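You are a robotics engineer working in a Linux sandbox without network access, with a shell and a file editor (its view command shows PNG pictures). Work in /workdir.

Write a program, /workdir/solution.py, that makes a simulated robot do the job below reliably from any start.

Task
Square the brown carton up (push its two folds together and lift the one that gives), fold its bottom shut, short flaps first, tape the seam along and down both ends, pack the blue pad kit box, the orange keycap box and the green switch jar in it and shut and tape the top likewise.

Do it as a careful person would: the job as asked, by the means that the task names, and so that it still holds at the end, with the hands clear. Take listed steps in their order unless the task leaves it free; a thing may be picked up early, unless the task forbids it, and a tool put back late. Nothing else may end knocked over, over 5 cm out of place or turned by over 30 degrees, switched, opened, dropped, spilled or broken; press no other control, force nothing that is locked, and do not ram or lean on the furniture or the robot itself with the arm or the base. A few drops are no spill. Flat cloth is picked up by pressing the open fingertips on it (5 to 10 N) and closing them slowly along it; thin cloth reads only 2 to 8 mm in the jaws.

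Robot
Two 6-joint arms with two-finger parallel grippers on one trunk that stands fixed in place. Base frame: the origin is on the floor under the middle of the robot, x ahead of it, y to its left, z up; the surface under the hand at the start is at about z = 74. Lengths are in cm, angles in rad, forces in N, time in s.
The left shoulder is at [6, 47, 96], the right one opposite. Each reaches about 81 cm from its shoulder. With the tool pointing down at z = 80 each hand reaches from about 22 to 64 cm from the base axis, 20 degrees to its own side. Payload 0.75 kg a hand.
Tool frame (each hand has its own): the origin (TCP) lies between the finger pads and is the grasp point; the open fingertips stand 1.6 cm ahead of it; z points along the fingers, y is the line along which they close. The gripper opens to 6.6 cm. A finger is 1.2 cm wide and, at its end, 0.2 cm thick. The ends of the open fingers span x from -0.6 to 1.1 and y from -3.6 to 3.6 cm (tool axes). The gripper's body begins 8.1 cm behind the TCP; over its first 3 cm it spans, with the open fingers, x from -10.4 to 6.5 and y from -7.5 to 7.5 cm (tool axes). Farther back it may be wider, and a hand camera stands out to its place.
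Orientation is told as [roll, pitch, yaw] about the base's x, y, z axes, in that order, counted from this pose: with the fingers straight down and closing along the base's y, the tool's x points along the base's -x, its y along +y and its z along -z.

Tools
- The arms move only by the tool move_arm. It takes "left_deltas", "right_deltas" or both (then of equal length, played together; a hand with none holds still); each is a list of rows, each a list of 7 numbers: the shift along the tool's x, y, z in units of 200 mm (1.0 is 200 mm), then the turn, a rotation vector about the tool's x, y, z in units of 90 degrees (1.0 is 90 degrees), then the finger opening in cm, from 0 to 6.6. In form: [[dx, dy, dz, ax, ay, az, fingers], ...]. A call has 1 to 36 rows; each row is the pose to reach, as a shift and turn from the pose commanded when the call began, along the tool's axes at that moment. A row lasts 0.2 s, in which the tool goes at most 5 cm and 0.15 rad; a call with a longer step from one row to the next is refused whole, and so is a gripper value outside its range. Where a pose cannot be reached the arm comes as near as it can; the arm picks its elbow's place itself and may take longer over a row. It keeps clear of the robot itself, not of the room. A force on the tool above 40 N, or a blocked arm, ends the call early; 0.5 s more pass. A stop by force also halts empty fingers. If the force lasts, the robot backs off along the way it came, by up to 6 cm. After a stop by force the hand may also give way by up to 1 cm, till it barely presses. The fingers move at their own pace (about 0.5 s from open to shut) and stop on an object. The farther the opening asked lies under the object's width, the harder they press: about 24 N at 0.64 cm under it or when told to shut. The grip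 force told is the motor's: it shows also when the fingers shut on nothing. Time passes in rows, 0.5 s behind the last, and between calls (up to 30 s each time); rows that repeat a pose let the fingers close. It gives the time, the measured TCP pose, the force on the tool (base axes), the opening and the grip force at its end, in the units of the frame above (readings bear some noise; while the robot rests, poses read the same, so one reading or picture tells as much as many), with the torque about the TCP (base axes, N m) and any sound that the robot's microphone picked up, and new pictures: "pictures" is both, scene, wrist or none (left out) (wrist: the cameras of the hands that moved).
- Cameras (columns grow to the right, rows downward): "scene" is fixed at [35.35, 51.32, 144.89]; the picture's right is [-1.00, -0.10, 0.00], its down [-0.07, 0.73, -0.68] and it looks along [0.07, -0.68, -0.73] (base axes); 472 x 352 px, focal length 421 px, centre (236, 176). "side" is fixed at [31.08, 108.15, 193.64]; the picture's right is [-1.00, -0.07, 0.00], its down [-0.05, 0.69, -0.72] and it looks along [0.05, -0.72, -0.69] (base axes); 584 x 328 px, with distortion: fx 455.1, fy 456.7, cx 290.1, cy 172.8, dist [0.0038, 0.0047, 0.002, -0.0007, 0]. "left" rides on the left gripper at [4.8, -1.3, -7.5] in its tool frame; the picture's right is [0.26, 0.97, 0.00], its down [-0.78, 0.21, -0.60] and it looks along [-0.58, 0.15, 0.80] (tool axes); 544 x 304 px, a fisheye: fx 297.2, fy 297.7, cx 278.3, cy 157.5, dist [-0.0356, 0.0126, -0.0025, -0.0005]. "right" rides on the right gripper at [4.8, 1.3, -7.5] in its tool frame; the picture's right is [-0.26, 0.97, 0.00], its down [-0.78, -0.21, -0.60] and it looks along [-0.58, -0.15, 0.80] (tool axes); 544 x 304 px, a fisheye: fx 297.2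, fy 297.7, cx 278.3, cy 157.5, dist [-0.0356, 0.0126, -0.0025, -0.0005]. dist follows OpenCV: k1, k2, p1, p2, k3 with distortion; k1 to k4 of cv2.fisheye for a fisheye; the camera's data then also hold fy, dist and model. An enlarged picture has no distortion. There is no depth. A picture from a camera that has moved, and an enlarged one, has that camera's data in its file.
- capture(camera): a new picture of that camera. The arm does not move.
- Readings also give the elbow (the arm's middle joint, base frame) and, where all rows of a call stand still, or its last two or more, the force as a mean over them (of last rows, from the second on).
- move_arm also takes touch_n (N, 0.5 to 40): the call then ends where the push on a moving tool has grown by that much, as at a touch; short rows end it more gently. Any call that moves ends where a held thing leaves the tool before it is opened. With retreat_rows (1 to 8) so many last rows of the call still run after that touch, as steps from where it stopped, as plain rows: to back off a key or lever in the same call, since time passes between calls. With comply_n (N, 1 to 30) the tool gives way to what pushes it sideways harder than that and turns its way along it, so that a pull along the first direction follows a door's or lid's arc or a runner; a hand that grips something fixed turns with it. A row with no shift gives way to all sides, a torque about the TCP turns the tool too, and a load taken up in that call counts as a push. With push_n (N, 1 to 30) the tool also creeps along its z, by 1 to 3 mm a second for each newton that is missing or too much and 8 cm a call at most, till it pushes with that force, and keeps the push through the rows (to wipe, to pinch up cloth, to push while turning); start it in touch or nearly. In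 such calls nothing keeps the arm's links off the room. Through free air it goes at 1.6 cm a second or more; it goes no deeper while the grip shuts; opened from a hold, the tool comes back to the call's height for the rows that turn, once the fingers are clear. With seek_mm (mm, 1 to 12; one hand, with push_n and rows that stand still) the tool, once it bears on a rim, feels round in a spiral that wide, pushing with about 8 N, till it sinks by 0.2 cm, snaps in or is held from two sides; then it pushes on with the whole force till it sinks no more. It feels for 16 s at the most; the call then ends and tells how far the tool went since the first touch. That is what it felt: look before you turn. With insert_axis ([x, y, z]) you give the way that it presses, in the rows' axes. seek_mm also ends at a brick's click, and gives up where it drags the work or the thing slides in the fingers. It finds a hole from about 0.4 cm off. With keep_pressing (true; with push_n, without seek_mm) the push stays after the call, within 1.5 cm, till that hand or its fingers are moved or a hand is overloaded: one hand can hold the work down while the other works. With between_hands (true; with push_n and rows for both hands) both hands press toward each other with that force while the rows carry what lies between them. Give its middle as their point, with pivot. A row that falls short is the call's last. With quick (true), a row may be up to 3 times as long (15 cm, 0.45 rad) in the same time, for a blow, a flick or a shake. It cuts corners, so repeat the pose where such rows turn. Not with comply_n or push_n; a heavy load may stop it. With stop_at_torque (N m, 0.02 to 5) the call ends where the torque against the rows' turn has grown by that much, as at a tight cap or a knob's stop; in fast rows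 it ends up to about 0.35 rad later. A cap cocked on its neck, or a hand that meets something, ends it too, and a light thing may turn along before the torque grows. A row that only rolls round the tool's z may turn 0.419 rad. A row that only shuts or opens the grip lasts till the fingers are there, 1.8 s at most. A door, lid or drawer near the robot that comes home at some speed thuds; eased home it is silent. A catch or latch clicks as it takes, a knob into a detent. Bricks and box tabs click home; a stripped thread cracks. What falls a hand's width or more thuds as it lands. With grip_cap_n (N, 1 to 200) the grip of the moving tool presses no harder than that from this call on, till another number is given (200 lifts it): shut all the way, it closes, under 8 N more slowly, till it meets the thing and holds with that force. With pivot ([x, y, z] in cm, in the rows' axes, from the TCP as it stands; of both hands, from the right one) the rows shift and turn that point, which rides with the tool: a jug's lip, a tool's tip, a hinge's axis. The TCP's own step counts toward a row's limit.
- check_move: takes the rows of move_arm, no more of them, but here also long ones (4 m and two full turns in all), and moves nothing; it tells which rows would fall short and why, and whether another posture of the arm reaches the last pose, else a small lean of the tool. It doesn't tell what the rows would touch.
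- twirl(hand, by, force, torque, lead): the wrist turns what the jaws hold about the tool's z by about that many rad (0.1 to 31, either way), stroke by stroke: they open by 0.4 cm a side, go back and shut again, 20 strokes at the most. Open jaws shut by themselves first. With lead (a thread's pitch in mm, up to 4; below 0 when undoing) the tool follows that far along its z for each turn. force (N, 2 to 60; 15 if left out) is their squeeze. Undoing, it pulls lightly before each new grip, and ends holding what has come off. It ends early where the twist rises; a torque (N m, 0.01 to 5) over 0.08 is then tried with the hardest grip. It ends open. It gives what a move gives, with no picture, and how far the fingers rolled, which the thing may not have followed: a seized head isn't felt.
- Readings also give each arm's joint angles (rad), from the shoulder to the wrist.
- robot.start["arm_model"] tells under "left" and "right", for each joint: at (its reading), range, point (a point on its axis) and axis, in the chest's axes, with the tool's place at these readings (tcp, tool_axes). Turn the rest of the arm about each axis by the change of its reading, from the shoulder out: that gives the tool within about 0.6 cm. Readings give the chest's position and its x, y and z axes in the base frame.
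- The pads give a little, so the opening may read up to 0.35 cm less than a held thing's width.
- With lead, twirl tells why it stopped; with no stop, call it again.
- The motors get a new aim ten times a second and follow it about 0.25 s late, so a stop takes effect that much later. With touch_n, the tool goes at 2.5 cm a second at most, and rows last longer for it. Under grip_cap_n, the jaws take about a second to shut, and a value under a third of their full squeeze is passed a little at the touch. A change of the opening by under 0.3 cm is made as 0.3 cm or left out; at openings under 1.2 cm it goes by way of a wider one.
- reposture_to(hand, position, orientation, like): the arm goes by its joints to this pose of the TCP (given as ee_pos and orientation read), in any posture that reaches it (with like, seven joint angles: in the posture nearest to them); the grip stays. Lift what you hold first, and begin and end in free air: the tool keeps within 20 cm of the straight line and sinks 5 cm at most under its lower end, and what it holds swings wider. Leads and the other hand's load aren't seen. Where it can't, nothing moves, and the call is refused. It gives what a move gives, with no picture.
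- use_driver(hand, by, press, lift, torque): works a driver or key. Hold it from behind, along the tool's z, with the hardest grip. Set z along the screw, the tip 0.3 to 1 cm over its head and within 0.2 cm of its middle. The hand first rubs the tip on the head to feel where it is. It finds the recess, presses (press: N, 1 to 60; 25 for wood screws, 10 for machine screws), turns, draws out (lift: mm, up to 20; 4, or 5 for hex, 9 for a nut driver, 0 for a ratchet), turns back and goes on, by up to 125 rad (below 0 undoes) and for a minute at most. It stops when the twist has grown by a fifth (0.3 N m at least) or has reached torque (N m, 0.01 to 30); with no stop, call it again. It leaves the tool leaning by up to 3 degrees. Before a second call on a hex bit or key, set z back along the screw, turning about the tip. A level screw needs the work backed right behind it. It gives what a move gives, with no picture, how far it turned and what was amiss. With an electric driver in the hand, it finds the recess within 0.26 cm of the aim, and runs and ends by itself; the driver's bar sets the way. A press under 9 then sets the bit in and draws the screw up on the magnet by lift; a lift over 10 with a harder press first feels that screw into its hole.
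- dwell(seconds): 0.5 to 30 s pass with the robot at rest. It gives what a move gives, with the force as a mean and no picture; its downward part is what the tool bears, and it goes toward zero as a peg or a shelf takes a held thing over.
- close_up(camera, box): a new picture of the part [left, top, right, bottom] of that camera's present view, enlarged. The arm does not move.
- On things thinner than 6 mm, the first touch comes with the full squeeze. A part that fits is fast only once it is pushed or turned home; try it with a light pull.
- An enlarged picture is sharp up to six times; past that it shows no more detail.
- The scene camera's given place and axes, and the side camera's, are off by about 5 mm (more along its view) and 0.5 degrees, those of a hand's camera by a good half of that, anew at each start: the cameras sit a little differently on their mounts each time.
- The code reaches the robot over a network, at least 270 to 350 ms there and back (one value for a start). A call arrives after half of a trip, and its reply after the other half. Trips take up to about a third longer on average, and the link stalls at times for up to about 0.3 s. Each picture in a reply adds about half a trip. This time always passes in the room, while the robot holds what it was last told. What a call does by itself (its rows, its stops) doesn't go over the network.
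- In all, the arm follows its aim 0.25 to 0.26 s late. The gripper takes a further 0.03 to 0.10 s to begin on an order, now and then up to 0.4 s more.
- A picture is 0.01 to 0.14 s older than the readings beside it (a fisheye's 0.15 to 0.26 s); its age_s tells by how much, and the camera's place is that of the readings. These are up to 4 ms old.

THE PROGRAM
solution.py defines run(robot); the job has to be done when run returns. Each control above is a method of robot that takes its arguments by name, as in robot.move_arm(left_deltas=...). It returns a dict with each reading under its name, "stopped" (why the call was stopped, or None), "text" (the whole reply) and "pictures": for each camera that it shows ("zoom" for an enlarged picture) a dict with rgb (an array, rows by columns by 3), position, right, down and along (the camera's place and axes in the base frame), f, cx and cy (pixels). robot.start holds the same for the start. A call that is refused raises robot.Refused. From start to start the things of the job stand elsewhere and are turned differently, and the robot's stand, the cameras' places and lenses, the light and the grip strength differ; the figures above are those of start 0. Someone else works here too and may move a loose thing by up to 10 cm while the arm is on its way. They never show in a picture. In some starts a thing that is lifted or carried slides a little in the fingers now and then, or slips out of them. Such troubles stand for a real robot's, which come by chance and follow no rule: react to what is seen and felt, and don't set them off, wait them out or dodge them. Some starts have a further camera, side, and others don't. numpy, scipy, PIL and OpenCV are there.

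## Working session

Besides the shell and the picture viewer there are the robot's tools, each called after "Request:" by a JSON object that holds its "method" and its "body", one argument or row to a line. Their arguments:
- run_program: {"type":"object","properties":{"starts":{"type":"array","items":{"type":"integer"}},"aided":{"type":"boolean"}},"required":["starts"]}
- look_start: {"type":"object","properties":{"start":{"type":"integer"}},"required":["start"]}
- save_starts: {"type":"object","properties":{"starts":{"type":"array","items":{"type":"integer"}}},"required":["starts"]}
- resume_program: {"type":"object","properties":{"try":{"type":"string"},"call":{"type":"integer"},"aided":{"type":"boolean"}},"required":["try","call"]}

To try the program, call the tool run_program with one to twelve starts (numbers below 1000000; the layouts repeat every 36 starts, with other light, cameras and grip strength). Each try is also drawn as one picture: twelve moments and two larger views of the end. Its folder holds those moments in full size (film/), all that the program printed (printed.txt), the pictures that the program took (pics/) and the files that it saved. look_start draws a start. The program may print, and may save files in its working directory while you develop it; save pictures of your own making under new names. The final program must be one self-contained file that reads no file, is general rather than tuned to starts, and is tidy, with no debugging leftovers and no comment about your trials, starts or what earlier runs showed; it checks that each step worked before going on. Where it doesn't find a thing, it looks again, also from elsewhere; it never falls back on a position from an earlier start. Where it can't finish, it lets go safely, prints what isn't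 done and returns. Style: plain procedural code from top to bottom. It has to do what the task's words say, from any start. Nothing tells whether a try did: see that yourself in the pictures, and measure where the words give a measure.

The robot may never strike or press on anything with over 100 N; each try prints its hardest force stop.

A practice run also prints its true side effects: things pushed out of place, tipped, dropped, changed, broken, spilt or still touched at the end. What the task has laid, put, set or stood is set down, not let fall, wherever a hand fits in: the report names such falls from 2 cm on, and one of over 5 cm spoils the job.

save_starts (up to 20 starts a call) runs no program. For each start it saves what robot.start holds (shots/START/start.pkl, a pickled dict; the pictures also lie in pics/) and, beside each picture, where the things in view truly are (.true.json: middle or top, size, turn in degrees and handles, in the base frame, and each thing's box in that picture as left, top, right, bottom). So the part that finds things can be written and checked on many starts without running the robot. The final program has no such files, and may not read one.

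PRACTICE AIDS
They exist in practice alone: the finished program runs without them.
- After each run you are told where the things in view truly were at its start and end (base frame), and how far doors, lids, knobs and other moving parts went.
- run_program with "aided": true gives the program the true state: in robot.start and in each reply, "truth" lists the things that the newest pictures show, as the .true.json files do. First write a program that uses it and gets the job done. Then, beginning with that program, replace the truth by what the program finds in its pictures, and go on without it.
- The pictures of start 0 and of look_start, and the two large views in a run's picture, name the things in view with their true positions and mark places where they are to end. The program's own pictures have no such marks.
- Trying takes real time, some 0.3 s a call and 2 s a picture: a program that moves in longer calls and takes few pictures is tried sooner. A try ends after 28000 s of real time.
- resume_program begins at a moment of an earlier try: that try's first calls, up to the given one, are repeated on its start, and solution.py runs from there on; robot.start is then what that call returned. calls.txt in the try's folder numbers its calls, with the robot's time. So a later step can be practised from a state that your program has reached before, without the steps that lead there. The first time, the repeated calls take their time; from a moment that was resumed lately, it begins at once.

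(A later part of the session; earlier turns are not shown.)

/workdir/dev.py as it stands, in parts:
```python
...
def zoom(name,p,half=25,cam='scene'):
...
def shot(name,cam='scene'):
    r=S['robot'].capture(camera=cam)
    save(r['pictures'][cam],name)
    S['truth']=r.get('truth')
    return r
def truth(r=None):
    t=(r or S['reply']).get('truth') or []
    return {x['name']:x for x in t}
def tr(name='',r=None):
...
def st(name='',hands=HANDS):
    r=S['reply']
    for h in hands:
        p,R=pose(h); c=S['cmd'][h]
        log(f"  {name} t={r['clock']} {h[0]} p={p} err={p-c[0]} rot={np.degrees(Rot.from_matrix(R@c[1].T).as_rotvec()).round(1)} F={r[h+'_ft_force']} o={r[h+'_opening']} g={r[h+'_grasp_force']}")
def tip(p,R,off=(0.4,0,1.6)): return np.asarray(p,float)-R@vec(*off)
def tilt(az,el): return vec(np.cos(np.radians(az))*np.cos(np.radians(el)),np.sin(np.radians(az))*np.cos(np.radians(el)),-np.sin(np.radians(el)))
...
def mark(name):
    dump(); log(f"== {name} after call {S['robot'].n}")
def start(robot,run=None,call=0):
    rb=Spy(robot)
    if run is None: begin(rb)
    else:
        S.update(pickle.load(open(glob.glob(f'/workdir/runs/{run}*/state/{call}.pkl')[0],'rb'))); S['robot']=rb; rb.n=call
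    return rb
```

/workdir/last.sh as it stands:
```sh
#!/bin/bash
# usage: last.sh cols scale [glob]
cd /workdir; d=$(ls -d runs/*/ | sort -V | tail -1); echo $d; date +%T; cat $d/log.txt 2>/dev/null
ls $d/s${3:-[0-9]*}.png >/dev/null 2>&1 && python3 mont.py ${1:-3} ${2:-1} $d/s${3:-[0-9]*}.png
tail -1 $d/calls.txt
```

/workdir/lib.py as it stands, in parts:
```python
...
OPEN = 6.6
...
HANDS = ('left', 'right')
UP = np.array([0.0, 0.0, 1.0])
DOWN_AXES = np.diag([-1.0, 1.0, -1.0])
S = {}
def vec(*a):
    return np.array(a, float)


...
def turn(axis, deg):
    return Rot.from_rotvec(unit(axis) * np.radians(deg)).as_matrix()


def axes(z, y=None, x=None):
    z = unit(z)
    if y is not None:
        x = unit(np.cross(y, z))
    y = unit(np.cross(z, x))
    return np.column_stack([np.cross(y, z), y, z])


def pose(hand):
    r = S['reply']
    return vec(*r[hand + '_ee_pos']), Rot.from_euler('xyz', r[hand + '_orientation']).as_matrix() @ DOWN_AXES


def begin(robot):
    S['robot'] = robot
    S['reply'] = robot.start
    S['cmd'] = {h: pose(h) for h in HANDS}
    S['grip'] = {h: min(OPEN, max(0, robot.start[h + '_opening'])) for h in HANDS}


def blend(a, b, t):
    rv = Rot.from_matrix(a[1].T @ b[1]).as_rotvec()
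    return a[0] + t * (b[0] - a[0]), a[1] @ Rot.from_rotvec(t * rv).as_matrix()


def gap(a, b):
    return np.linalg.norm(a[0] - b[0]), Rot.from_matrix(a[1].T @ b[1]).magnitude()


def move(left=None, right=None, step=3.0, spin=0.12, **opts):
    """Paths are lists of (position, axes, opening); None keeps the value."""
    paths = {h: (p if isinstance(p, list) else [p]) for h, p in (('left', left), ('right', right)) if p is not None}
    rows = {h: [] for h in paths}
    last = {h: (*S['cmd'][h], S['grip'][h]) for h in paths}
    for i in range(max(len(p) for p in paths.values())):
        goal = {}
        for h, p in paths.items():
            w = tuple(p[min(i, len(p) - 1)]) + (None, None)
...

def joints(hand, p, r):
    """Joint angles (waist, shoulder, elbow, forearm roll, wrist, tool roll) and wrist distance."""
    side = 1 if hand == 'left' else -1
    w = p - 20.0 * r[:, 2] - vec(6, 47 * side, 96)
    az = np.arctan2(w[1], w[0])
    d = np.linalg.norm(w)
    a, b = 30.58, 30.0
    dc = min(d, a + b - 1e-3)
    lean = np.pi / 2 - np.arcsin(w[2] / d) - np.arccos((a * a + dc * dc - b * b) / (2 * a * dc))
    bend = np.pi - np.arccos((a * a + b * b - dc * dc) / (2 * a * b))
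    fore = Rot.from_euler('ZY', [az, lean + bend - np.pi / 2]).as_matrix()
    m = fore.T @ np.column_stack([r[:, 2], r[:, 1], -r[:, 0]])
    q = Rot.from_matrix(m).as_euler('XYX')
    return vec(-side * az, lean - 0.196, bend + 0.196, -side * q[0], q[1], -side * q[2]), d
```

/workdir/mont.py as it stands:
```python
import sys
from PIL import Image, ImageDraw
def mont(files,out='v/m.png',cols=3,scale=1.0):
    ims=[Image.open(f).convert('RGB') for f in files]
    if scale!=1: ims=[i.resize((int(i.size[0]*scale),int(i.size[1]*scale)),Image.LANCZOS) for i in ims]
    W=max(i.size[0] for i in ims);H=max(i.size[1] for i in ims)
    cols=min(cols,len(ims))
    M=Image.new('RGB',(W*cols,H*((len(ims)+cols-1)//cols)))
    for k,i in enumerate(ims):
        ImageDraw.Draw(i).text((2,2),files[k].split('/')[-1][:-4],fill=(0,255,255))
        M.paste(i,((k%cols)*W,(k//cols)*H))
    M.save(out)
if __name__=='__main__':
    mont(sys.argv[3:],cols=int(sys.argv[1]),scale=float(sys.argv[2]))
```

Request:
{"method": "run_program", "body": {
  "starts": [6,42,79]
}}

```text
start 6: the program ran to its end; ended at 38 s after 14 calls; force stops 0; side effects: none; picture: runs/014_start6/film.png
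truly, at the start (base frame, cm): brown carton middle [47.3, -4.0, 74.2], turned -90.0 degrees; blue pad kit box middle [37.4, 24.0, 75.9], turned 142.0 degrees; brown carton inside top [42.8, -4.0, 81.8], turned -90.0 degrees; orange keycap box middle [49.8, 21.0, 75.3], turned -90.0 degrees; green switch jar middle [60.3, 19.0, 76.2], turned -90.0 degrees; brown carton front bottom flap middle [38.4, -4.0, 74.2], turned to 0.0 degrees (shut 90.0, open 0.0); brown carton left bottom flap middle [38.8, -0.5, 74.8], turned to 0.0 degrees (shut 90.0, open 0.0); brown carton back bottom flap middle [38.4, -19.0, 75.1], turned to 0.0 degrees (shut 90.0, open 0.0); brown carton left wall middle [47.3, -0.5, 74.8], turned to 2.0 degrees (shut 90.0, open 0.0); brown carton right bottom flap middle [38.8, -22.5, 74.4], turned to -0.0 degrees (shut 90.0, open 0.0); brown carton back wall middle [47.3, -19.0, 75.1], turned to 178.0 degrees (shut 90.0, open 0.0); brown carton right wall middle [47.3, -22.5, 74.4], turned to 2.0 degrees (shut 90.0, open 0.0); brown carton left top flap middle [55.8, -0.5, 74.8], turned to 0.0 degrees (shut 90.0, open 0.0); brown carton front top flap middle [56.2, -4.0, 74.2], turned to 0.0 degrees (shut 90.0, open 0.0); brown carton back top flap middle [56.2, -19.0, 75.1], turned to 0.0 degrees (shut 90.0, open 0.0); green plug middle [48.4, 48.5, 74.5], turned -90.0 degrees
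truly, at the end (base frame, cm): brown carton middle [47.3, -4.0, 74.2], turned -90.0 degrees; blue pad kit box middle [37.4, 24.0, 75.9], turned 142.0 degrees; brown carton inside top [42.8, -4.0, 81.8], turned -90.0 degrees; orange keycap box middle [49.8, 21.0, 75.3], turned -90.0 degrees; green switch jar middle [60.3, 19.0, 76.2], turned -90.0 degrees; brown carton back bottom flap middle [38.4, -19.0, 75.1], turned to 0.0 degrees (shut 90.0, open 0.0); brown carton back wall middle [47.3, -19.0, 75.1], turned to 178.0 degrees (shut 90.0, open 0.0); brown carton left bottom flap middle [38.8, -0.5, 74.8], turned to 0.0 degrees (shut 90.0, open 0.0); red tape gun middle [49.3, -42.0, 76.9], turned -10.0 degrees; brown carton left wall middle [47.3, -0.5, 74.8], turned to 2.0 degrees (shut 90.0, open 0.0); brown carton front bottom flap middle [38.4, -4.0, 74.2], turned to 0.0 degrees (shut 90.0, open 0.0); brown carton left top flap middle [55.8, -0.5, 74.8], turned to 0.0 degrees (shut 90.0, open 0.0); brown carton back top flap middle [56.2, -19.0, 75.1], turned to 0.0 degrees (shut 90.0, open 0.0); brown carton front top flap middle [56.2, -4.0, 74.2], turned to 0.0 degrees (shut 90.0, open 0.0); green plug middle [48.4, 48.5, 74.5], turned -90.0 degrees
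truly, parts that move: brown carton front bottom flap turns from 90 (shut) to 0 (open) degrees: 0 at the start, 0 to 0 on the way, 0 at the end; brown carton left bottom flap turns from 90 (shut) to 0 (open) degrees: 0 at the start, 0 to 0 on the way, 0 at the end; brown carton back bottom flap turns from 90 (shut) to 0 (open) degrees: 0 at the start, 0 to 0 on the way, 0 at the end; brown carton left wall turns from 90 (shut) to 0 (open) degrees: 2 at the start, 2 to 2 on the way, 2 at the end; brown carton right bottom flap turns from 90 (shut) to 0 (open) degrees: -0 at the start, -0 to -0 on the way, -0 at the end; brown carton back wall turns from 90 (shut) to 0 (open) degrees: 178 at the start, 178 to 178 on the way, 178 at the end; brown carton right wall turns from 90 (shut) to 0 (open) degrees: 2 at the start, 2 to 2 on the way, 2 at the end; brown carton left top flap turns from 90 (shut) to 0 (open) degrees: 0 at the start, 0 to 0 on the way, 0 at the end

start 42: the program ran to its end; ended at 39 s after 14 calls; force stops 0; side effects: none; picture: runs/014_start42/film.png
truly, at the start (base frame, cm): brown carton middle [47.3, -4.0, 74.2], turned -90.0 degrees; blue pad kit box middle [37.4, 24.0, 75.9], turned 142.0 degrees; brown carton inside top [42.8, -4.0, 81.8], turned -90.0 degrees; orange keycap box middle [49.8, 21.0, 75.3], turned -90.0 degrees; green switch jar middle [60.3, 19.0, 76.2], turned -90.0 degrees; brown carton front bottom flap middle [38.4, -4.0, 74.2], turned to 0.0 degrees (shut 90.0, open 0.0); brown carton left bottom flap middle [38.8, -0.5, 74.8], turned to 0.0 degrees (shut 90.0, open 0.0); brown carton back bottom flap middle [38.4, -19.0, 75.1], turned to 0.0 degrees (shut 90.0, open 0.0); brown carton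 right bottom flap middle [38.8, -22.5, 74.4], turned to -0.0 degrees (shut 90.0, open 0.0); brown carton left wall middle [47.3, -0.5, 74.8], turned to 2.0 degrees (shut 90.0, open 0.0); brown carton back wall middle [47.3, -19.0, 75.1], turned to 178.0 degrees (shut 90.0, open 0.0); brown carton right wall middle [47.3, -22.5, 74.4], turned to 2.0 degrees (shut 90.0, open 0.0); brown carton left top flap middle [55.8, -0.5, 74.8], turned to 0.0 degrees (shut 90.0, open 0.0); brown carton front top flap middle [56.2, -4.0, 74.2], turned to 0.0 degrees (shut 90.0, open 0.0); brown carton back top flap middle [56.2, -19.0, 75.1], turned to 0.0 degrees (shut 90.0, open 0.0); brown carton right top flap middle [55.8, -22.5, 74.4], turned to -0.0 degrees (shut 90.0, open 0.0)
truly, at the end (base frame, cm): brown carton middle [47.3, -4.0, 74.2], turned -90.0 degrees; blue pad kit box middle [37.4, 24.0, 75.9], turned 142.0 degrees; brown carton inside top [42.8, -4.0, 81.8], turned -90.0 degrees; orange keycap box middle [49.8, 21.0, 75.3], turned -90.0 degrees; green switch jar middle [60.3, 19.0, 76.2], turned -90.0 degrees; brown carton right bottom flap middle [38.8, -22.5, 74.4], turned to -0.0 degrees (shut 90.0, open 0.0); brown carton back bottom flap middle [38.4, -19.0, 75.1], turned to 0.0 degrees (shut 90.0, open 0.0); brown carton right wall middle [47.3, -22.5, 74.4], turned to 2.0 degrees (shut 90.0, open 0.0); brown carton back wall middle [47.3, -19.0, 75.1], turned to 178.0 degrees (shut 90.0, open 0.0); brown carton left bottom flap middle [38.8, -0.5, 74.8], turned to 0.0 degrees (shut 90.0, open 0.0); brown carton left wall middle [47.3, -0.5, 74.8], turned to 2.0 degrees (shut 90.0, open 0.0); red tape gun middle [49.3, -42.0, 76.9], turned -10.0 degrees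; brown carton front bottom flap middle [38.4, -4.0, 74.2], turned to 0.0 degrees (shut 90.0, open 0.0); brown carton right top flap middle [55.8, -22.5, 74.4], turned to -0.0 degrees (shut 90.0, open 0.0); brown carton left top flap middle [55.8, -0.5, 74.8], turned to 0.0 degrees (shut 90.0, open 0.0); brown carton back top flap middle [56.2, -19.0, 75.1], turned to 0.0 degrees (shut 90.0, open 0.0)
truly, parts that move: brown carton front bottom flap turns from 90 (shut) to 0 (open) degrees: 0 at the start, 0 to 0 on the way, 0 at the end; brown carton left bottom flap turns from 90 (shut) to 0 (open) degrees: 0 at the start, 0 to 0 on the way, 0 at the end; brown carton back bottom flap turns from 90 (shut) to 0 (open) degrees: 0 at the start, 0 to 0 on the way, 0 at the end; brown carton right bottom flap turns from 90 (shut) to 0 (open) degrees: -0 at the start, -0 to -0 on the way, -0 at the end; brown carton left wall turns from 90 (shut) to 0 (open) degrees: 2 at the start, 2 to 2 on the way, 2 at the end; brown carton back wall turns from 90 (shut) to 0 (open) degrees: 178 at the start, 178 to 178 on the way, 178 at the end; brown carton right wall turns from 90 (shut) to 0 (open) degrees: 2 at the start, 2 to 2 on the way, 2 at the end; brown carton left top flap turns from 90 (shut) to 0 (open) degrees: 0 at the start, 0 to 0 on the way, 0 at the end

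start 79: the program ran to its end; ended at 39 s after 14 calls; force stops 0; side effects: none; picture: runs/014_start79/film.png
truly, at the start (base frame, cm): brown carton middle [37.3, -19.0, 74.2], turned -90.0 degrees; blue pad kit box middle [26.1, 2.5, 75.9], turned -118.0 degrees; brown carton inside top [32.8, -19.0, 81.8], turned -90.0 degrees; orange keycap box middle [42.1, 8.0, 75.3], turned 95.0 degrees; green switch jar middle [50.3, 4.0, 76.2], turned -90.0 degrees; brown carton back wall middle [37.3, -34.0, 75.1], turned to 178.0 degrees (shut 90.0, open 0.0); brown carton back bottom flap middle [28.4, -34.0, 75.1], turned to 0.0 degrees (shut 90.0, open 0.0); brown carton right wall middle [37.3, -37.5, 74.4], turned to 2.0 degrees (shut 90.0, open 0.0); brown carton right bottom flap middle [28.8, -37.5, 74.4], turned to -0.0 degrees (shut 90.0, open 0.0); brown carton left wall middle [37.3, -15.5, 74.8], turned to 2.0 degrees (shut 90.0, open 0.0); brown carton back top flap middle [46.2, -34.0, 75.1], turned to 0.0 degrees (shut 90.0, open 0.0); brown carton front bottom flap middle [28.4, -19.0, 74.2], turned to 0.0 degrees (shut 90.0, open 0.0); brown carton left bottom flap middle [28.8, -15.5, 74.8], turned to 0.0 degrees (shut 90.0, open 0.0); brown carton right top flap middle [45.8, -37.5, 74.4], turned to -0.0 degrees (shut 90.0, open 0.0); brown carton left top flap middle [45.8, -15.5, 74.8], turned to 0.0 degrees (shut 90.0, open 0.0); brown carton front top flap middle [46.2, -19.0, 74.2], turned to 0.0 degrees (shut 90.0, open 0.0)
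truly, at the end (base frame, cm): brown carton middle [37.3, -19.0, 74.2], turned -90.0 degrees; blue pad kit box middle [26.1, 2.5, 75.9], turned -118.0 degrees; brown carton inside top [32.8, -19.0, 81.8], turned -90.0 degrees; orange keycap box middle [42.1, 8.0, 75.3], turned 95.0 degrees; green switch jar middle [50.3, 4.0, 76.2], turned -90.0 degrees; brown carton back wall middle [37.3, -34.0, 75.1], turned to 178.0 degrees (shut 90.0, open 0.0); brown carton back bottom flap middle [28.4, -34.0, 75.1], turned to 0.0 degrees (shut 90.0, open 0.0); brown carton right wall middle [37.3, -37.5, 74.4], turned to 2.0 degrees (shut 90.0, open 0.0); brown carton right bottom flap middle [28.8, -37.5, 74.4], turned to -0.0 degrees (shut 90.0, open 0.0); brown carton back top flap middle [46.2, -34.0, 75.1], turned to 0.0 degrees (shut 90.0, open 0.0); brown carton front bottom flap middle [28.4, -19.0, 74.2], turned to 0.0 degrees (shut 90.0, open 0.0); brown carton left wall middle [37.3, -15.5, 74.8], turned to 2.0 degrees (shut 90.0, open 0.0); brown carton right top flap middle [45.8, -37.5, 74.4], turned to -0.0 degrees (shut 90.0, open 0.0); brown carton left bottom flap middle [28.8, -15.5, 74.8], turned to 0.0 degrees (shut 90.0, open 0.0); brown carton front top flap middle [46.2, -19.0, 74.2], turned to 0.0 degrees (shut 90.0, open 0.0); brown carton left top flap middle [45.8, -15.5, 74.8], turned to 0.0 degrees (shut 90.0, open 0.0)
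truly, parts that move: brown carton back wall turns from 90 (shut) to 0 (open) degrees: 178 at the start, 178 to 178 on the way, 178 at the end; brown carton back bottom flap turns from 90 (shut) to 0 (open) degrees: 0 at the start, 0 to 0 on the way, 0 at the end; brown carton right wall turns from 90 (shut) to 0 (open) degrees: 2 at the start, 2 to 2 on the way, 2 at the end; brown carton right bottom flap turns from 90 (shut) to 0 (open) degrees: -0 at the start, -0 to -0 on the way, -0 at the end; brown carton left wall turns from 90 (shut) to 0 (open) degrees: 2 at the start, 2 to 2 on the way, 2 at the end; brown carton back top flap turns from 90 (shut) to 0 (open) degrees: 0 at the start, 0 to 0 on the way, 0 at the end; brown carton front bottom flap turns from 90 (shut) to 0 (open) degrees: 0 at the start, 0 to 0 on the way, 0 at the end; brown carton left bottom flap turns from 90 (shut) to 0 (open) degrees: 0 at the start, 0 to 0 on the way, 0 at the end
```

```bash
cd /workdir && python3 - <<'E'
import pickle,glob,numpy as np
np.set_printoptions(precision=1,suppress=True,linewidth=200)
for d in sorted(glob.glob('runs/*/'))[-3:]:
    o=pickle.load(open(d+'o.pkl','rb'))
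    for h in ('left','right'):
        a=[x for x in o if x[0]==h]
        dq=np.array([x[2]-x[1] for x in a]); e=np.array([x[4]-x[3] for x in a])*1000
        print(d,h,'up',np.array([np.median(e[dq[:,j]>0.03,j]) for j in range(6)]),'dn',np.array([np.median(e[dq[:,j]<-0.03,j]) for j in range(6)]),'sd',np.array([np.std(np.abs(e[abs(dq[:,j])>0.03,j])) for j in range(6)]))
print(np.array([x[4]-x[2] for x in a]).mean(0)*1000)
E
```

```text
runs/014_start42/ left up [-4.8 -9.1 -4.8 -3.9 -2.6 -2.1] dn [ 5.5  1.4 14.3 -3.6  1.9  2.7] sd [2.4 3.8 5.1 3.9 4.  5.3]
runs/014_start42/ right up [-5.7 -9.8 -2.8 14.1 -5.5 -9.3] dn [ 3.7  7.7 12.6 10.5 -0.5 -2.9] sd [2.1 2.8 5.6 7.3 2.6 5.4]
runs/014_start6/ left up [ -5.3 -11.2  -4.1  -3.2  -4.3  -6.3] dn [ 6.4  2.5 13.4  1.8  1.5  7.1] sd [2.9 4.  4.7 4.4 4.1 4.7]
runs/014_start6/ right up [ -3.6 -10.6  -4.5   6.   -1.9  -9. ] dn [ 3.   2.5 13.3 18.  -0.6 -3.3] sd [2.9 4.6 4.8 7.2 4.  6.5]
runs/014_start79/ left up [ -4.2 -13.7  -1.    9.9  -7.   -7.3] dn [ 0.3 -1.6 18.   3.3  0.6 -9.6] sd [2.2 6.1 7.7 5.8 3.  4.6]
runs/014_start79/ right up [-3.4 -6.9 -6.9 -4.4 -4.1 -2.3] dn [5.7 9.3 8.9 2.4 4.2 7.2] sd [1.9 3.  3.  4.6 2.3 5.1]
[ 0.  -1.1 -0.   0.   0.2  0.6]
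```

```bash
cd /workdir
python3 - <<'E'
s=open('lib.py').read()
a=s.index('def begin'); b=s.index('def blend')
s=s[:a]+'''def begin(robot):
    S['robot'] = robot
    S['reply'] = robot.start
    for key in ('cmd', 'aim', 'grip', 'sense', 'bias'):
        S[key] = {}
    for h in HANDS:
        p = vec(*robot.start[h + '_ee_pos'])
        S['reply'] = robot.reposture_to(hand=h, position=list(map(float, p)), orientation=[0.0, 0.0, 0.0], like=robot.start[h + '_joint angles'])
        S['cmd'][h] = S['aim'][h] = (p, DOWN_AXES)
        S['grip'][h] = min(OPEN, max(0, robot.start[h + '_opening']))
        S['sense'][h] = np.zeros(6)
        S['bias'][h] = vec(0, 0.003, -0.003, 0, 0, 0)


'''+s[b:]
a=s.index('def move'); b=s.index('def joints')
s=s[:a]+'''def move(left=None, right=None, step=3.0, spin=0.11, **opts):
    """Paths are lists of (position, axes, opening); None keeps the value."""
    paths = {h: (p if isinstance(p, list) else [p]) for h, p in (('left', left), ('right', right)) if p is not None}
    rows = {h: [] for h in paths}
    last = {h: (*S['aim'][h], S['grip'][h]) for h in paths}
    for i in range(max(len(p) for p in paths.values())):
        goal = {}
        for h, p in paths.items():
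            w = tuple(p[min(i, len(p) - 1)]) + (None, None)
            goal[h] = tuple(last[h][k] if w[k] is None else w[k] for k in range(3))
        n = 1
        for h in paths:
            d, a = gap(last[h], goal[h])
            n = max(n, int(np.ceil(d / step - 1e-6)), int(np.ceil(a / spin - 1e-6)))
        for h in paths:
            rows[h] += [(*blend(last[h], goal[h], k / n), goal[h][2]) for k in range(1, n + 1)]
        last = goal
    total = len(next(iter(rows.values())))
    for i in range(0, total, 36):
        args = {}
        for h in paths:
            p0, r0 = S['cmd'][h]
            args[h + '_deltas'] = []
            for p, r, g in rows[h][i:i + 36]:
                p, r = lead(h, p, r)
                S['grip'][h] = g
                args[h + '_deltas'].append([*map(float, r0.T @ (p - p0) / 20), *map(float, Rot.from_matrix(r0.T @ r).as_rotvec() / (np.pi / 2)), float(g)])
        reply = S['reply'] = S['robot'].move_arm(**args, **opts)
        if reply['stopped']:
            for h in paths:
                S['cmd'][h] = S['aim'][h] = pose(h)
                S['sense'][h] = np.zeros(6)
            print('STOP', reply['clock'], reply['stopped'][:100])
            return reply['stopped']
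    return None


def lead(hand, p, r):
    """The command that brings the soft arm to this pose: each joint is led by its friction's lag."""
    q = joints(hand, p, r)[0]
    S['sense'][hand] = np.clip(S['sense'][hand] + (q - joints(hand, *S['aim'][hand])[0]) / 0.003, -1, 1)
    S['aim'][hand] = (p, r)
    a, b = forward(hand, q), forward(hand, q + LAG * S['sense'][hand] + S['bias'][hand])
    S['cmd'][hand] = (p + b[0] - a[0], b[1] @ a[1].T @ r)
    return S['cmd'][hand]


def settle(hands=HANDS, tol=0.15, tries=3):
    """In free air: trims each arm's sag until it rests where it is aimed."""
    for _ in range(tries):
        off = [h for h in hands if gap(pose(h), S['aim'][h])[0] > tol]
        if not off:
            return
        for h in off:
            miss = np.clip(joints(h, *S['aim'][h])[0] - joints(h, *pose(h))[0], -0.015, 0.015)
            miss[[3, 5]] = 0
            back = miss * S['sense'][h] < 0
            S['bias'][h] = np.clip(S['bias'][h] + np.where(back, 0.5, 0.9) * miss, -0.04, 0.04)
            S['sense'][h] = np.where(back & (abs(miss) > 0.002), np.sign(miss), S['sense'][h])
        move(**{h: (None, None) for h in off})


def forward(hand, q):
    side = 1 if hand == 'left' else -1
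    base = Rot.from_euler('Z', -side * q[0])
    fore = base * Rot.from_euler('Y', q[1] + q[2] - np.pi / 2)
    m = (fore * Rot.from_euler('XYX', [-side * q[3], q[4], -side * q[5]])).as_matrix()
    upper = (base * Rot.from_euler('Y', q[1] + 0.196)).apply(vec(0, 0, 30.58))
    return vec(6, 47 * side, 96) + upper + fore.apply(vec(30, 0, 0)) + 20 * m[:, 0], np.column_stack([-m[:, 2], m[:, 1], m[:, 0]])


'''+s[b:]
s=s.replace("S = {}","LAG = np.array([0.0045, 0.007, 0.008, 0.0, 0.002, 0.0])\nS = {}")
open('lib.py','w').write(s)
d=open('dev.py').read()
d=d.replace("c=S['cmd'][h]","c=S['aim'][h]").replace("rot={np.degrees(Rot.from_matrix(R@c[1].T).as_rotvec()).round(1)} ","")
open('dev.py','w').write(d)
E
python3 -c "
from dev import *
for h in HANDS:
    R=axes((.5,.2,-1),y=(1,1,0));p=vec(35,3,85);f=forward(h,joints(h,p,R)[0]);print(f[0],gap(f,(p,R)))"
cat > solution.py <<'E'
import sys; sys.path.insert(0,'/workdir')
from dev import *
def run(robot):
    robot=start(robot)
    Z=lambda n: tr(n,zoom(n,(38,-8,80),20,'side'))
    RL=axes(tilt(-90,65),x=(-1,0,0)); RR=axes(tilt(90,72),x=(-1,0,0))
    move(left=(tip((47.3,2,80),RL),RL,0),right=(tip((47.3,-25,80),RR),RR,0)); st('a'); settle(); st('b')
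    move(left=(tip((47.3,2,74.7),RL),RL),right=(tip((47.3,-25,74.9),RR),RR),step=1); st('press')
    move(left=(tip((37,0,74.7),RL),RL),right=(tip((37,-27,74.9),RR),RR),step=1); st('drag')
    move(left=(tip((38,0,80),RL),RL),right=(tip((38,-27,80),RR),RR)); st('up')
    r=shot('drag','side'); tr('drag',r)
    T=truth(r)['brown carton']; c=vec(*T['centre']); u=turn(UP,T['yaw'])@vec(1,0,0); az=T['yaw']
    c[2]=74
    A=c-11*u; B=c+11*u
    n=np.cross(UP,u)
    RL=axes(tilt(az,58),x=-n); RR=axes(tilt(az+180,60),x=-n)
    sg=np.sign(RR[2,1]); g=1.3
    hi=(0.4,sg*(g/2+0.2),1.6)
    move(left=(tip(A-1.2*u+3*UP,RL),RL,0),right=(tip(B+16.2*u+3*UP,RR,hi),RR,g)); st('a'); settle(); st('b')
    move(left=(tip(A-1.2*u-0.3*UP,RL),RL,0),right=(tip(B+16.2*u+0.55*UP,RR,hi),RR),step=1); st('table')
    mark('ready')
    move(left=(tip(A+0.3*u-0.3*UP,RL),RL),right=(tip(B+14.2*u+0.55*UP,RR,hi),RR),step=0.5); st('in'); Z('in')
    for ov in (0.8,1.2,1.6,2,2.5):
        move(left=(tip(A+ov*u-0.3*UP,RL),RL),right=(tip(B+(14.8-ov)*u+2.5*UP,RR,hi),RR),step=0.5); st(ov); tr()
    for th,ov in ((14,2.),(22,1.6),(35,1.),(50,.4),(70,.2),(90,.2),(100,.2)):
        F=B+(15*np.cos(np.radians(th))-ov)*u+(0.35+15*np.sin(np.radians(th)))*UP
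        move(left=(tip(A+min(ov,1.5)*u-0.3*UP,RL),RL),right=(tip(F,RR,hi),RR),step=0.7)
        if th in (22,70,100): Z(f'th{th}'); st(f'th{th}')
        else: tr(th)
    mark('up')
E
```

```text
[35.  3. 85.] (np.float64(1.4217791915866692e-14), 3.4799167306883893e-16)
[35.  3. 85.] (np.float64(1.888293221827313e-14), 2.1744187655602572e-16)
```

Request:
{"method": "run_program", "body": {
  "starts": [6],
  "aided": true
}}

```text
start 6: the program ran to its end; ended at 45 s after 32 calls; force stops 0; side effects: carton right is still touched; carton back is still touched; carton left is still touched; picture: runs/015_start6/film.png
truly, at the start (base frame, cm): brown carton middle [47.3, -4.0, 74.2], turned -90.0 degrees; blue pad kit box middle [37.4, 24.0, 75.9], turned 142.0 degrees; brown carton inside top [42.8, -4.0, 81.8], turned -90.0 degrees; orange keycap box middle [49.8, 21.0, 75.3], turned -90.0 degrees; green switch jar middle [60.3, 19.0, 76.2], turned -90.0 degrees; brown carton front bottom flap middle [38.4, -4.0, 74.2], turned to 0.0 degrees (shut 90.0, open 0.0); brown carton left bottom flap middle [38.8, -0.5, 74.8], turned to 0.0 degrees (shut 90.0, open 0.0); brown carton back bottom flap middle [38.4, -19.0, 75.1], turned to 0.0 degrees (shut 90.0, open 0.0); brown carton left wall middle [47.3, -0.5, 74.8], turned to 2.0 degrees (shut 90.0, open 0.0); brown carton right bottom flap middle [38.8, -22.5, 74.4], turned to -0.0 degrees (shut 90.0, open 0.0); brown carton back wall middle [47.3, -19.0, 75.1], turned to 178.0 degrees (shut 90.0, open 0.0); brown carton right wall middle [47.3, -22.5, 74.4], turned to 2.0 degrees (shut 90.0, open 0.0); brown carton left top flap middle [55.8, -0.5, 74.8], turned to 0.0 degrees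 (shut 90.0, open 0.0); brown carton front top flap middle [56.2, -4.0, 74.2], turned to 0.0 degrees (shut 90.0, open 0.0); brown carton back top flap middle [56.2, -19.0, 75.1], turned to 0.0 degrees (shut 90.0, open 0.0); green plug middle [48.4, 48.5, 74.5], turned -90.0 degrees
truly, at the end (base frame, cm): brown carton middle [39.5, -13.7, 75.9], turned -86.0 degrees; blue pad kit box middle [37.4, 24.0, 75.9], turned 142.0 degrees; brown carton inside top [35.2, -14.2, 83.7], turned -86.0 degrees; orange keycap box middle [49.8, 21.0, 75.3], turned -90.0 degrees; green switch jar middle [60.3, 19.0, 76.2], turned -90.0 degrees; brown carton right wall middle [40.1, -20.8, 82.2], turned to 123.7 degrees (shut 90.0, open 0.0); brown carton left wall middle [38.6, 1.4, 82.7], turned to 123.7 degrees (shut 90.0, open 0.0); brown carton right top flap middle [48.5, -20.3, 82.1], turned to -0.0 degrees (shut 90.0, open 0.0); brown carton left top flap middle [47.1, 2.0, 82.6], turned to 0.0 degrees (shut 90.0, open 0.0); brown carton right bottom flap middle [31.6, -21.4, 82.3], turned to -0.0 degrees (shut 90.0, open 0.0); brown carton back wall middle [39.2, -5.7, 89.0], turned to 56.3 degrees (shut 90.0, open 0.0); brown carton left bottom flap middle [30.1, 0.9, 82.9], turned to 0.0 degrees (shut 90.0, open 0.0); brown carton back top flap middle [48.0, -5.1, 88.9], turned to 0.0 degrees (shut 90.0, open 0.0); brown carton back bottom flap middle [30.3, -6.3, 89.1], turned to 0.0 degrees (shut 90.0, open 0.0); brown carton front top flap middle [48.4, -13.1, 75.8], turned to 0.1 degrees (shut 90.0, open 0.0); brown carton front bottom flap middle [30.6, -14.3, 76.1], turned to 0.0 degrees (shut 90.0, open 0.0)
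truly, parts that move: brown carton front bottom flap turns from 90 (shut) to 0 (open) degrees: 0 at the start, 0 to 0 on the way, 0 at the end; brown carton left bottom flap turns from 90 (shut) to 0 (open) degrees: 0 at the start, 0 to 0 on the way, 0 at the end; brown carton back bottom flap turns from 90 (shut) to 0 (open) degrees: 0 at the start, 0 to 0 on the way, 0 at the end; brown carton left wall turns from 90 (shut) to 0 (open) degrees: 2 at the start, 2 to 123.7 on the way, 123.7 at the end; brown carton right bottom flap turns from 90 (shut) to 0 (open) degrees: -0 at the start, -0 to -0 on the way, -0 at the end; brown carton back wall turns from 90 (shut) to 0 (open) degrees: 178 at the start, 56.3 to 178 on the way, 56.3 at the end; brown carton right wall turns from 90 (shut) to 0 (open) degrees: 2 at the start, 2 to 123.7 on the way, 123.7 at the end; brown carton left top flap turns from 90 (shut) to 0 (open) degrees: 0 at the start, 0 to 0 on the way, 0 at the end
```

```bash
cd /workdir && sed -i 's#cat $d/log.txt 2>/dev/null#cat $d/log.txt 2>/dev/null | sed -E "s/(ba|fr|le|ri)[BT]=-?[01] //g; s/(ba|ri)W=[0-9]+ //g"#' last.sh && ./last.sh 3 0.8 | sed 's/gun.*//'
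```

```text
runs/015_start6/
18:07:56
  a t=4.9 l p=[47.19  3.27 80.18] err=[-0.51  0.59 -1.27] F=[-10.3, 8.9, 2.2] o=0.0 g=22.5
  a t=4.9 r p=[ 47.3  -25.71  80.53] err=[-0.4  -0.22 -0.99] F=[-6.8, -1.5, 2.1] o=0.0 g=22.8
  b t=8.2 l p=[47.81  2.82 80.9 ] err=[ 0.11  0.14 -0.55] F=[10.5, -9.4, -3.6] o=0.0 g=22.6
  b t=8.2 r p=[ 47.79 -25.54  81.55] err=[ 0.09 -0.05  0.03] F=[3.8, 1.8, -3.8] o=0.0 g=23.2
  press t=10.3 l p=[47.86  2.71 76.63] err=[0.16 0.03 0.48] F=[-7.9, 7.8, 6.9] o=0.0 g=23.0
  press t=10.3 r p=[ 47.75 -25.65  76.83] err=[ 0.05 -0.16  0.41] F=[0.0, -0.1, 4.9] o=0.0 g=22.6
  drag t=13.5 l p=[38.55  0.82 76.55] err=[1.15 0.14 0.4 ] F=[7.7, -4.8, 0.5] o=0.0 g=22.3
  drag t=13.5 r p=[ 37.79 -27.78  76.84] err=[ 0.39 -0.29  0.42] F=[7.4, 0.8, -2.2] o=0.0 g=22.9
  up t=14.8 l p=[38.52  0.43 81.24] err=[ 0.12 -0.25 -0.21] F=[0.1, -0.9, -5.3] o=0.0 g=22.5
  up t=14.8 r p=[ 38.42 -27.53  81.61] err=[ 0.02 -0.04  0.09] F=[-0.7, 0.6, -6.1] o=0.0 g=23.1
drag: C[38.3, -5.9, 74.2] y-88.0 t0 leW=2 
  a t=16.8 l p=[38.57  7.18 78.25] err=[ 0.33  0.03 -0.11] F=[6.9, -7.2, -5.7] o=0.0 g=22.3
  a t=16.8 r p=[ 39.7  -34.67  78.32] err=[-0.   -0.07  0.36] F=[-2.3, -0.2, 3.4] o=1.29 g=0.1
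  b t=19.9 l p=[38.15  7.34 78.27] err=[-0.09  0.19 -0.09] F=[6.4, -6.6, -4.6] o=0.0 g=22.8
  b t=19.9 r p=[ 39.8  -34.55  77.99] err=[0.1  0.05 0.03] F=[-3.6, 0.0, 0.8] o=1.29 g=0.1
  table t=21.6 l p=[38.44  7.17 75.67] err=[0.2  0.02 0.61] F=[-6.9, 8.2, 7.4] o=0.0 g=22.6
  table t=21.6 r p=[ 40.14 -34.65  75.87] err=[ 0.44 -0.05  0.36] F=[-8.5, -1.3, 10.9] o=1.25 g=0.1
== ready after call 15
  in t=23.3 l p=[38.69  5.75 75.68] err=[0.39 0.1  0.62] F=[-5.3, 7.5, 3.9] o=0.0 g=22.4
  in t=23.3 r p=[ 40.19 -34.61  75.87] err=[ 0.56 -2.    0.36] F=[-12.3, -20.6, 22.3] o=1.37 g=1.2
in: C[38.3, -6.3, 74.2] y-87.0 t0 leW=2 
  0.8 t=25.4 l p=[38.76  5.67 75.68] err=[0.45 0.51 0.62] F=[-7.8, 14.4, 10.0] o=0.0 g=22.6
  0.8 t=25.4 r p=[ 40.49 -33.68  77.33] err=[ 0.86 -1.27 -0.13] F=[5.4, -6.5, -6.3] o=1.22 g=0.0
: C[38.5, -6.3, 74.6] y-87.0 t2 leW=2 
  1.2 t=26.4 l p=[38.89  5.57 75.68] err=[0.56 0.81 0.62] F=[-11.4, 20.4, 13.2] o=0.0 g=22.8
  1.2 t=26.4 r p=[ 40.43 -33.73  77.29] err=[ 0.82 -1.72 -0.17] F=[-0.2, -11.2, -2.8] o=1.14 g=0.0
: C[38.5, -6.4, 74.6] y-87.0 t2 leW=2 
  1.6 t=27.5 l p=[39.12  5.45 75.67] err=[0.78 1.09 0.61] F=[-12.1, 22.6, 16.6] o=0.0 g=22.8
  1.6 t=27.5 r p=[ 40.73 -33.8   77.38] err=[ 1.13 -2.19 -0.08] F=[-2.5, -13.9, -1.4] o=1.1 g=0.1
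: C[38.8, -6.5, 74.2] y-87.0 t0 leW=8 
  2 t=28.5 l p=[39.26  5.36 75.68] err=[0.9  1.4  0.62] F=[-13.8, 26.1, 16.7] o=0.0 g=22.4
  2 t=28.5 r p=[ 41.01 -33.84  77.42] err=[ 1.43 -2.63 -0.04] F=[-3.3, -17.2, -0.7] o=1.06 g=0.0
: C[39.0, -6.6, 74.2] y-87.0 t0 leW=8 
  2.5 t=29.6 l p=[39.46  5.28 75.67] err=[1.09 1.82 0.61] F=[-14.6, 29.2, 19.4] o=0.0 g=22.5
  2.5 t=29.6 r p=[ 41.29 -33.9   77.41] err=[ 1.72 -3.19 -0.05] F=[-4.1, -20.3, 2.6] o=1.03 g=0.0
: C[39.2, -6.7, 74.2] y-87.0 t0 leW=8 
14: C[39.2, -6.6, 74.2] y-87.0 t0 leW=13 
th22: C[39.2, -6.6, 74.2] y-87.0 t0 leW=22 
  th22 t=32.5 l p=[39.48  5.44 75.69] err=[1.14 0.98 0.63] F=[3.6, 2.9, 4.4] o=0.0 g=22.4
  th22 t=32.5 r p=[ 41.01 -32.95  80.88] err=[ 1.44 -2.24 -0.05] F=[-0.1, -14.1, -2.5] o=1.14 g=0.0
35: C[39.1, -6.6, 74.2] y-88.0 t0 leW=36 
50: C[38.8, -6.4, 74.2] y-88.0 t0 leW=51 
th70: C[38.6, -6.3, 74.3] y-89.0 t1 leW=71 
  th70 t=39.3 l p=[39.16  5.87 75.7 ] err=[0.87 0.12 0.64] F=[8.2, -6.1, -1.9] o=0.0 g=22.9
  th70 t=39.3 r p=[ 39.81 -23.76  89.51] err=[ 0.5  -0.42  0.1 ] F=[-0.6, -3.4, -2.5] o=1.25 g=0.0
90: C[39.0, -10.3, 74.5] y-88.0 t1 leW=104 
th100: C[39.5, -13.7, 75.9] y-86.0 t2 leW=124 
  th100 t=43.9 l p=[39.15  6.12 75.69] err=[0.86 0.37 0.63] F=[3.0, 1.0, -0.2] o=0.0 g=22.8
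  th100 t=43.9 r p=[ 40.66 -18.18  89.6 ] err=[ 1.62 -2.57 -0.48] F=[-7.1, -18.4, 1.4] o=1.1 g=0.0
== up after call 32
32 44.2 s close_up
```

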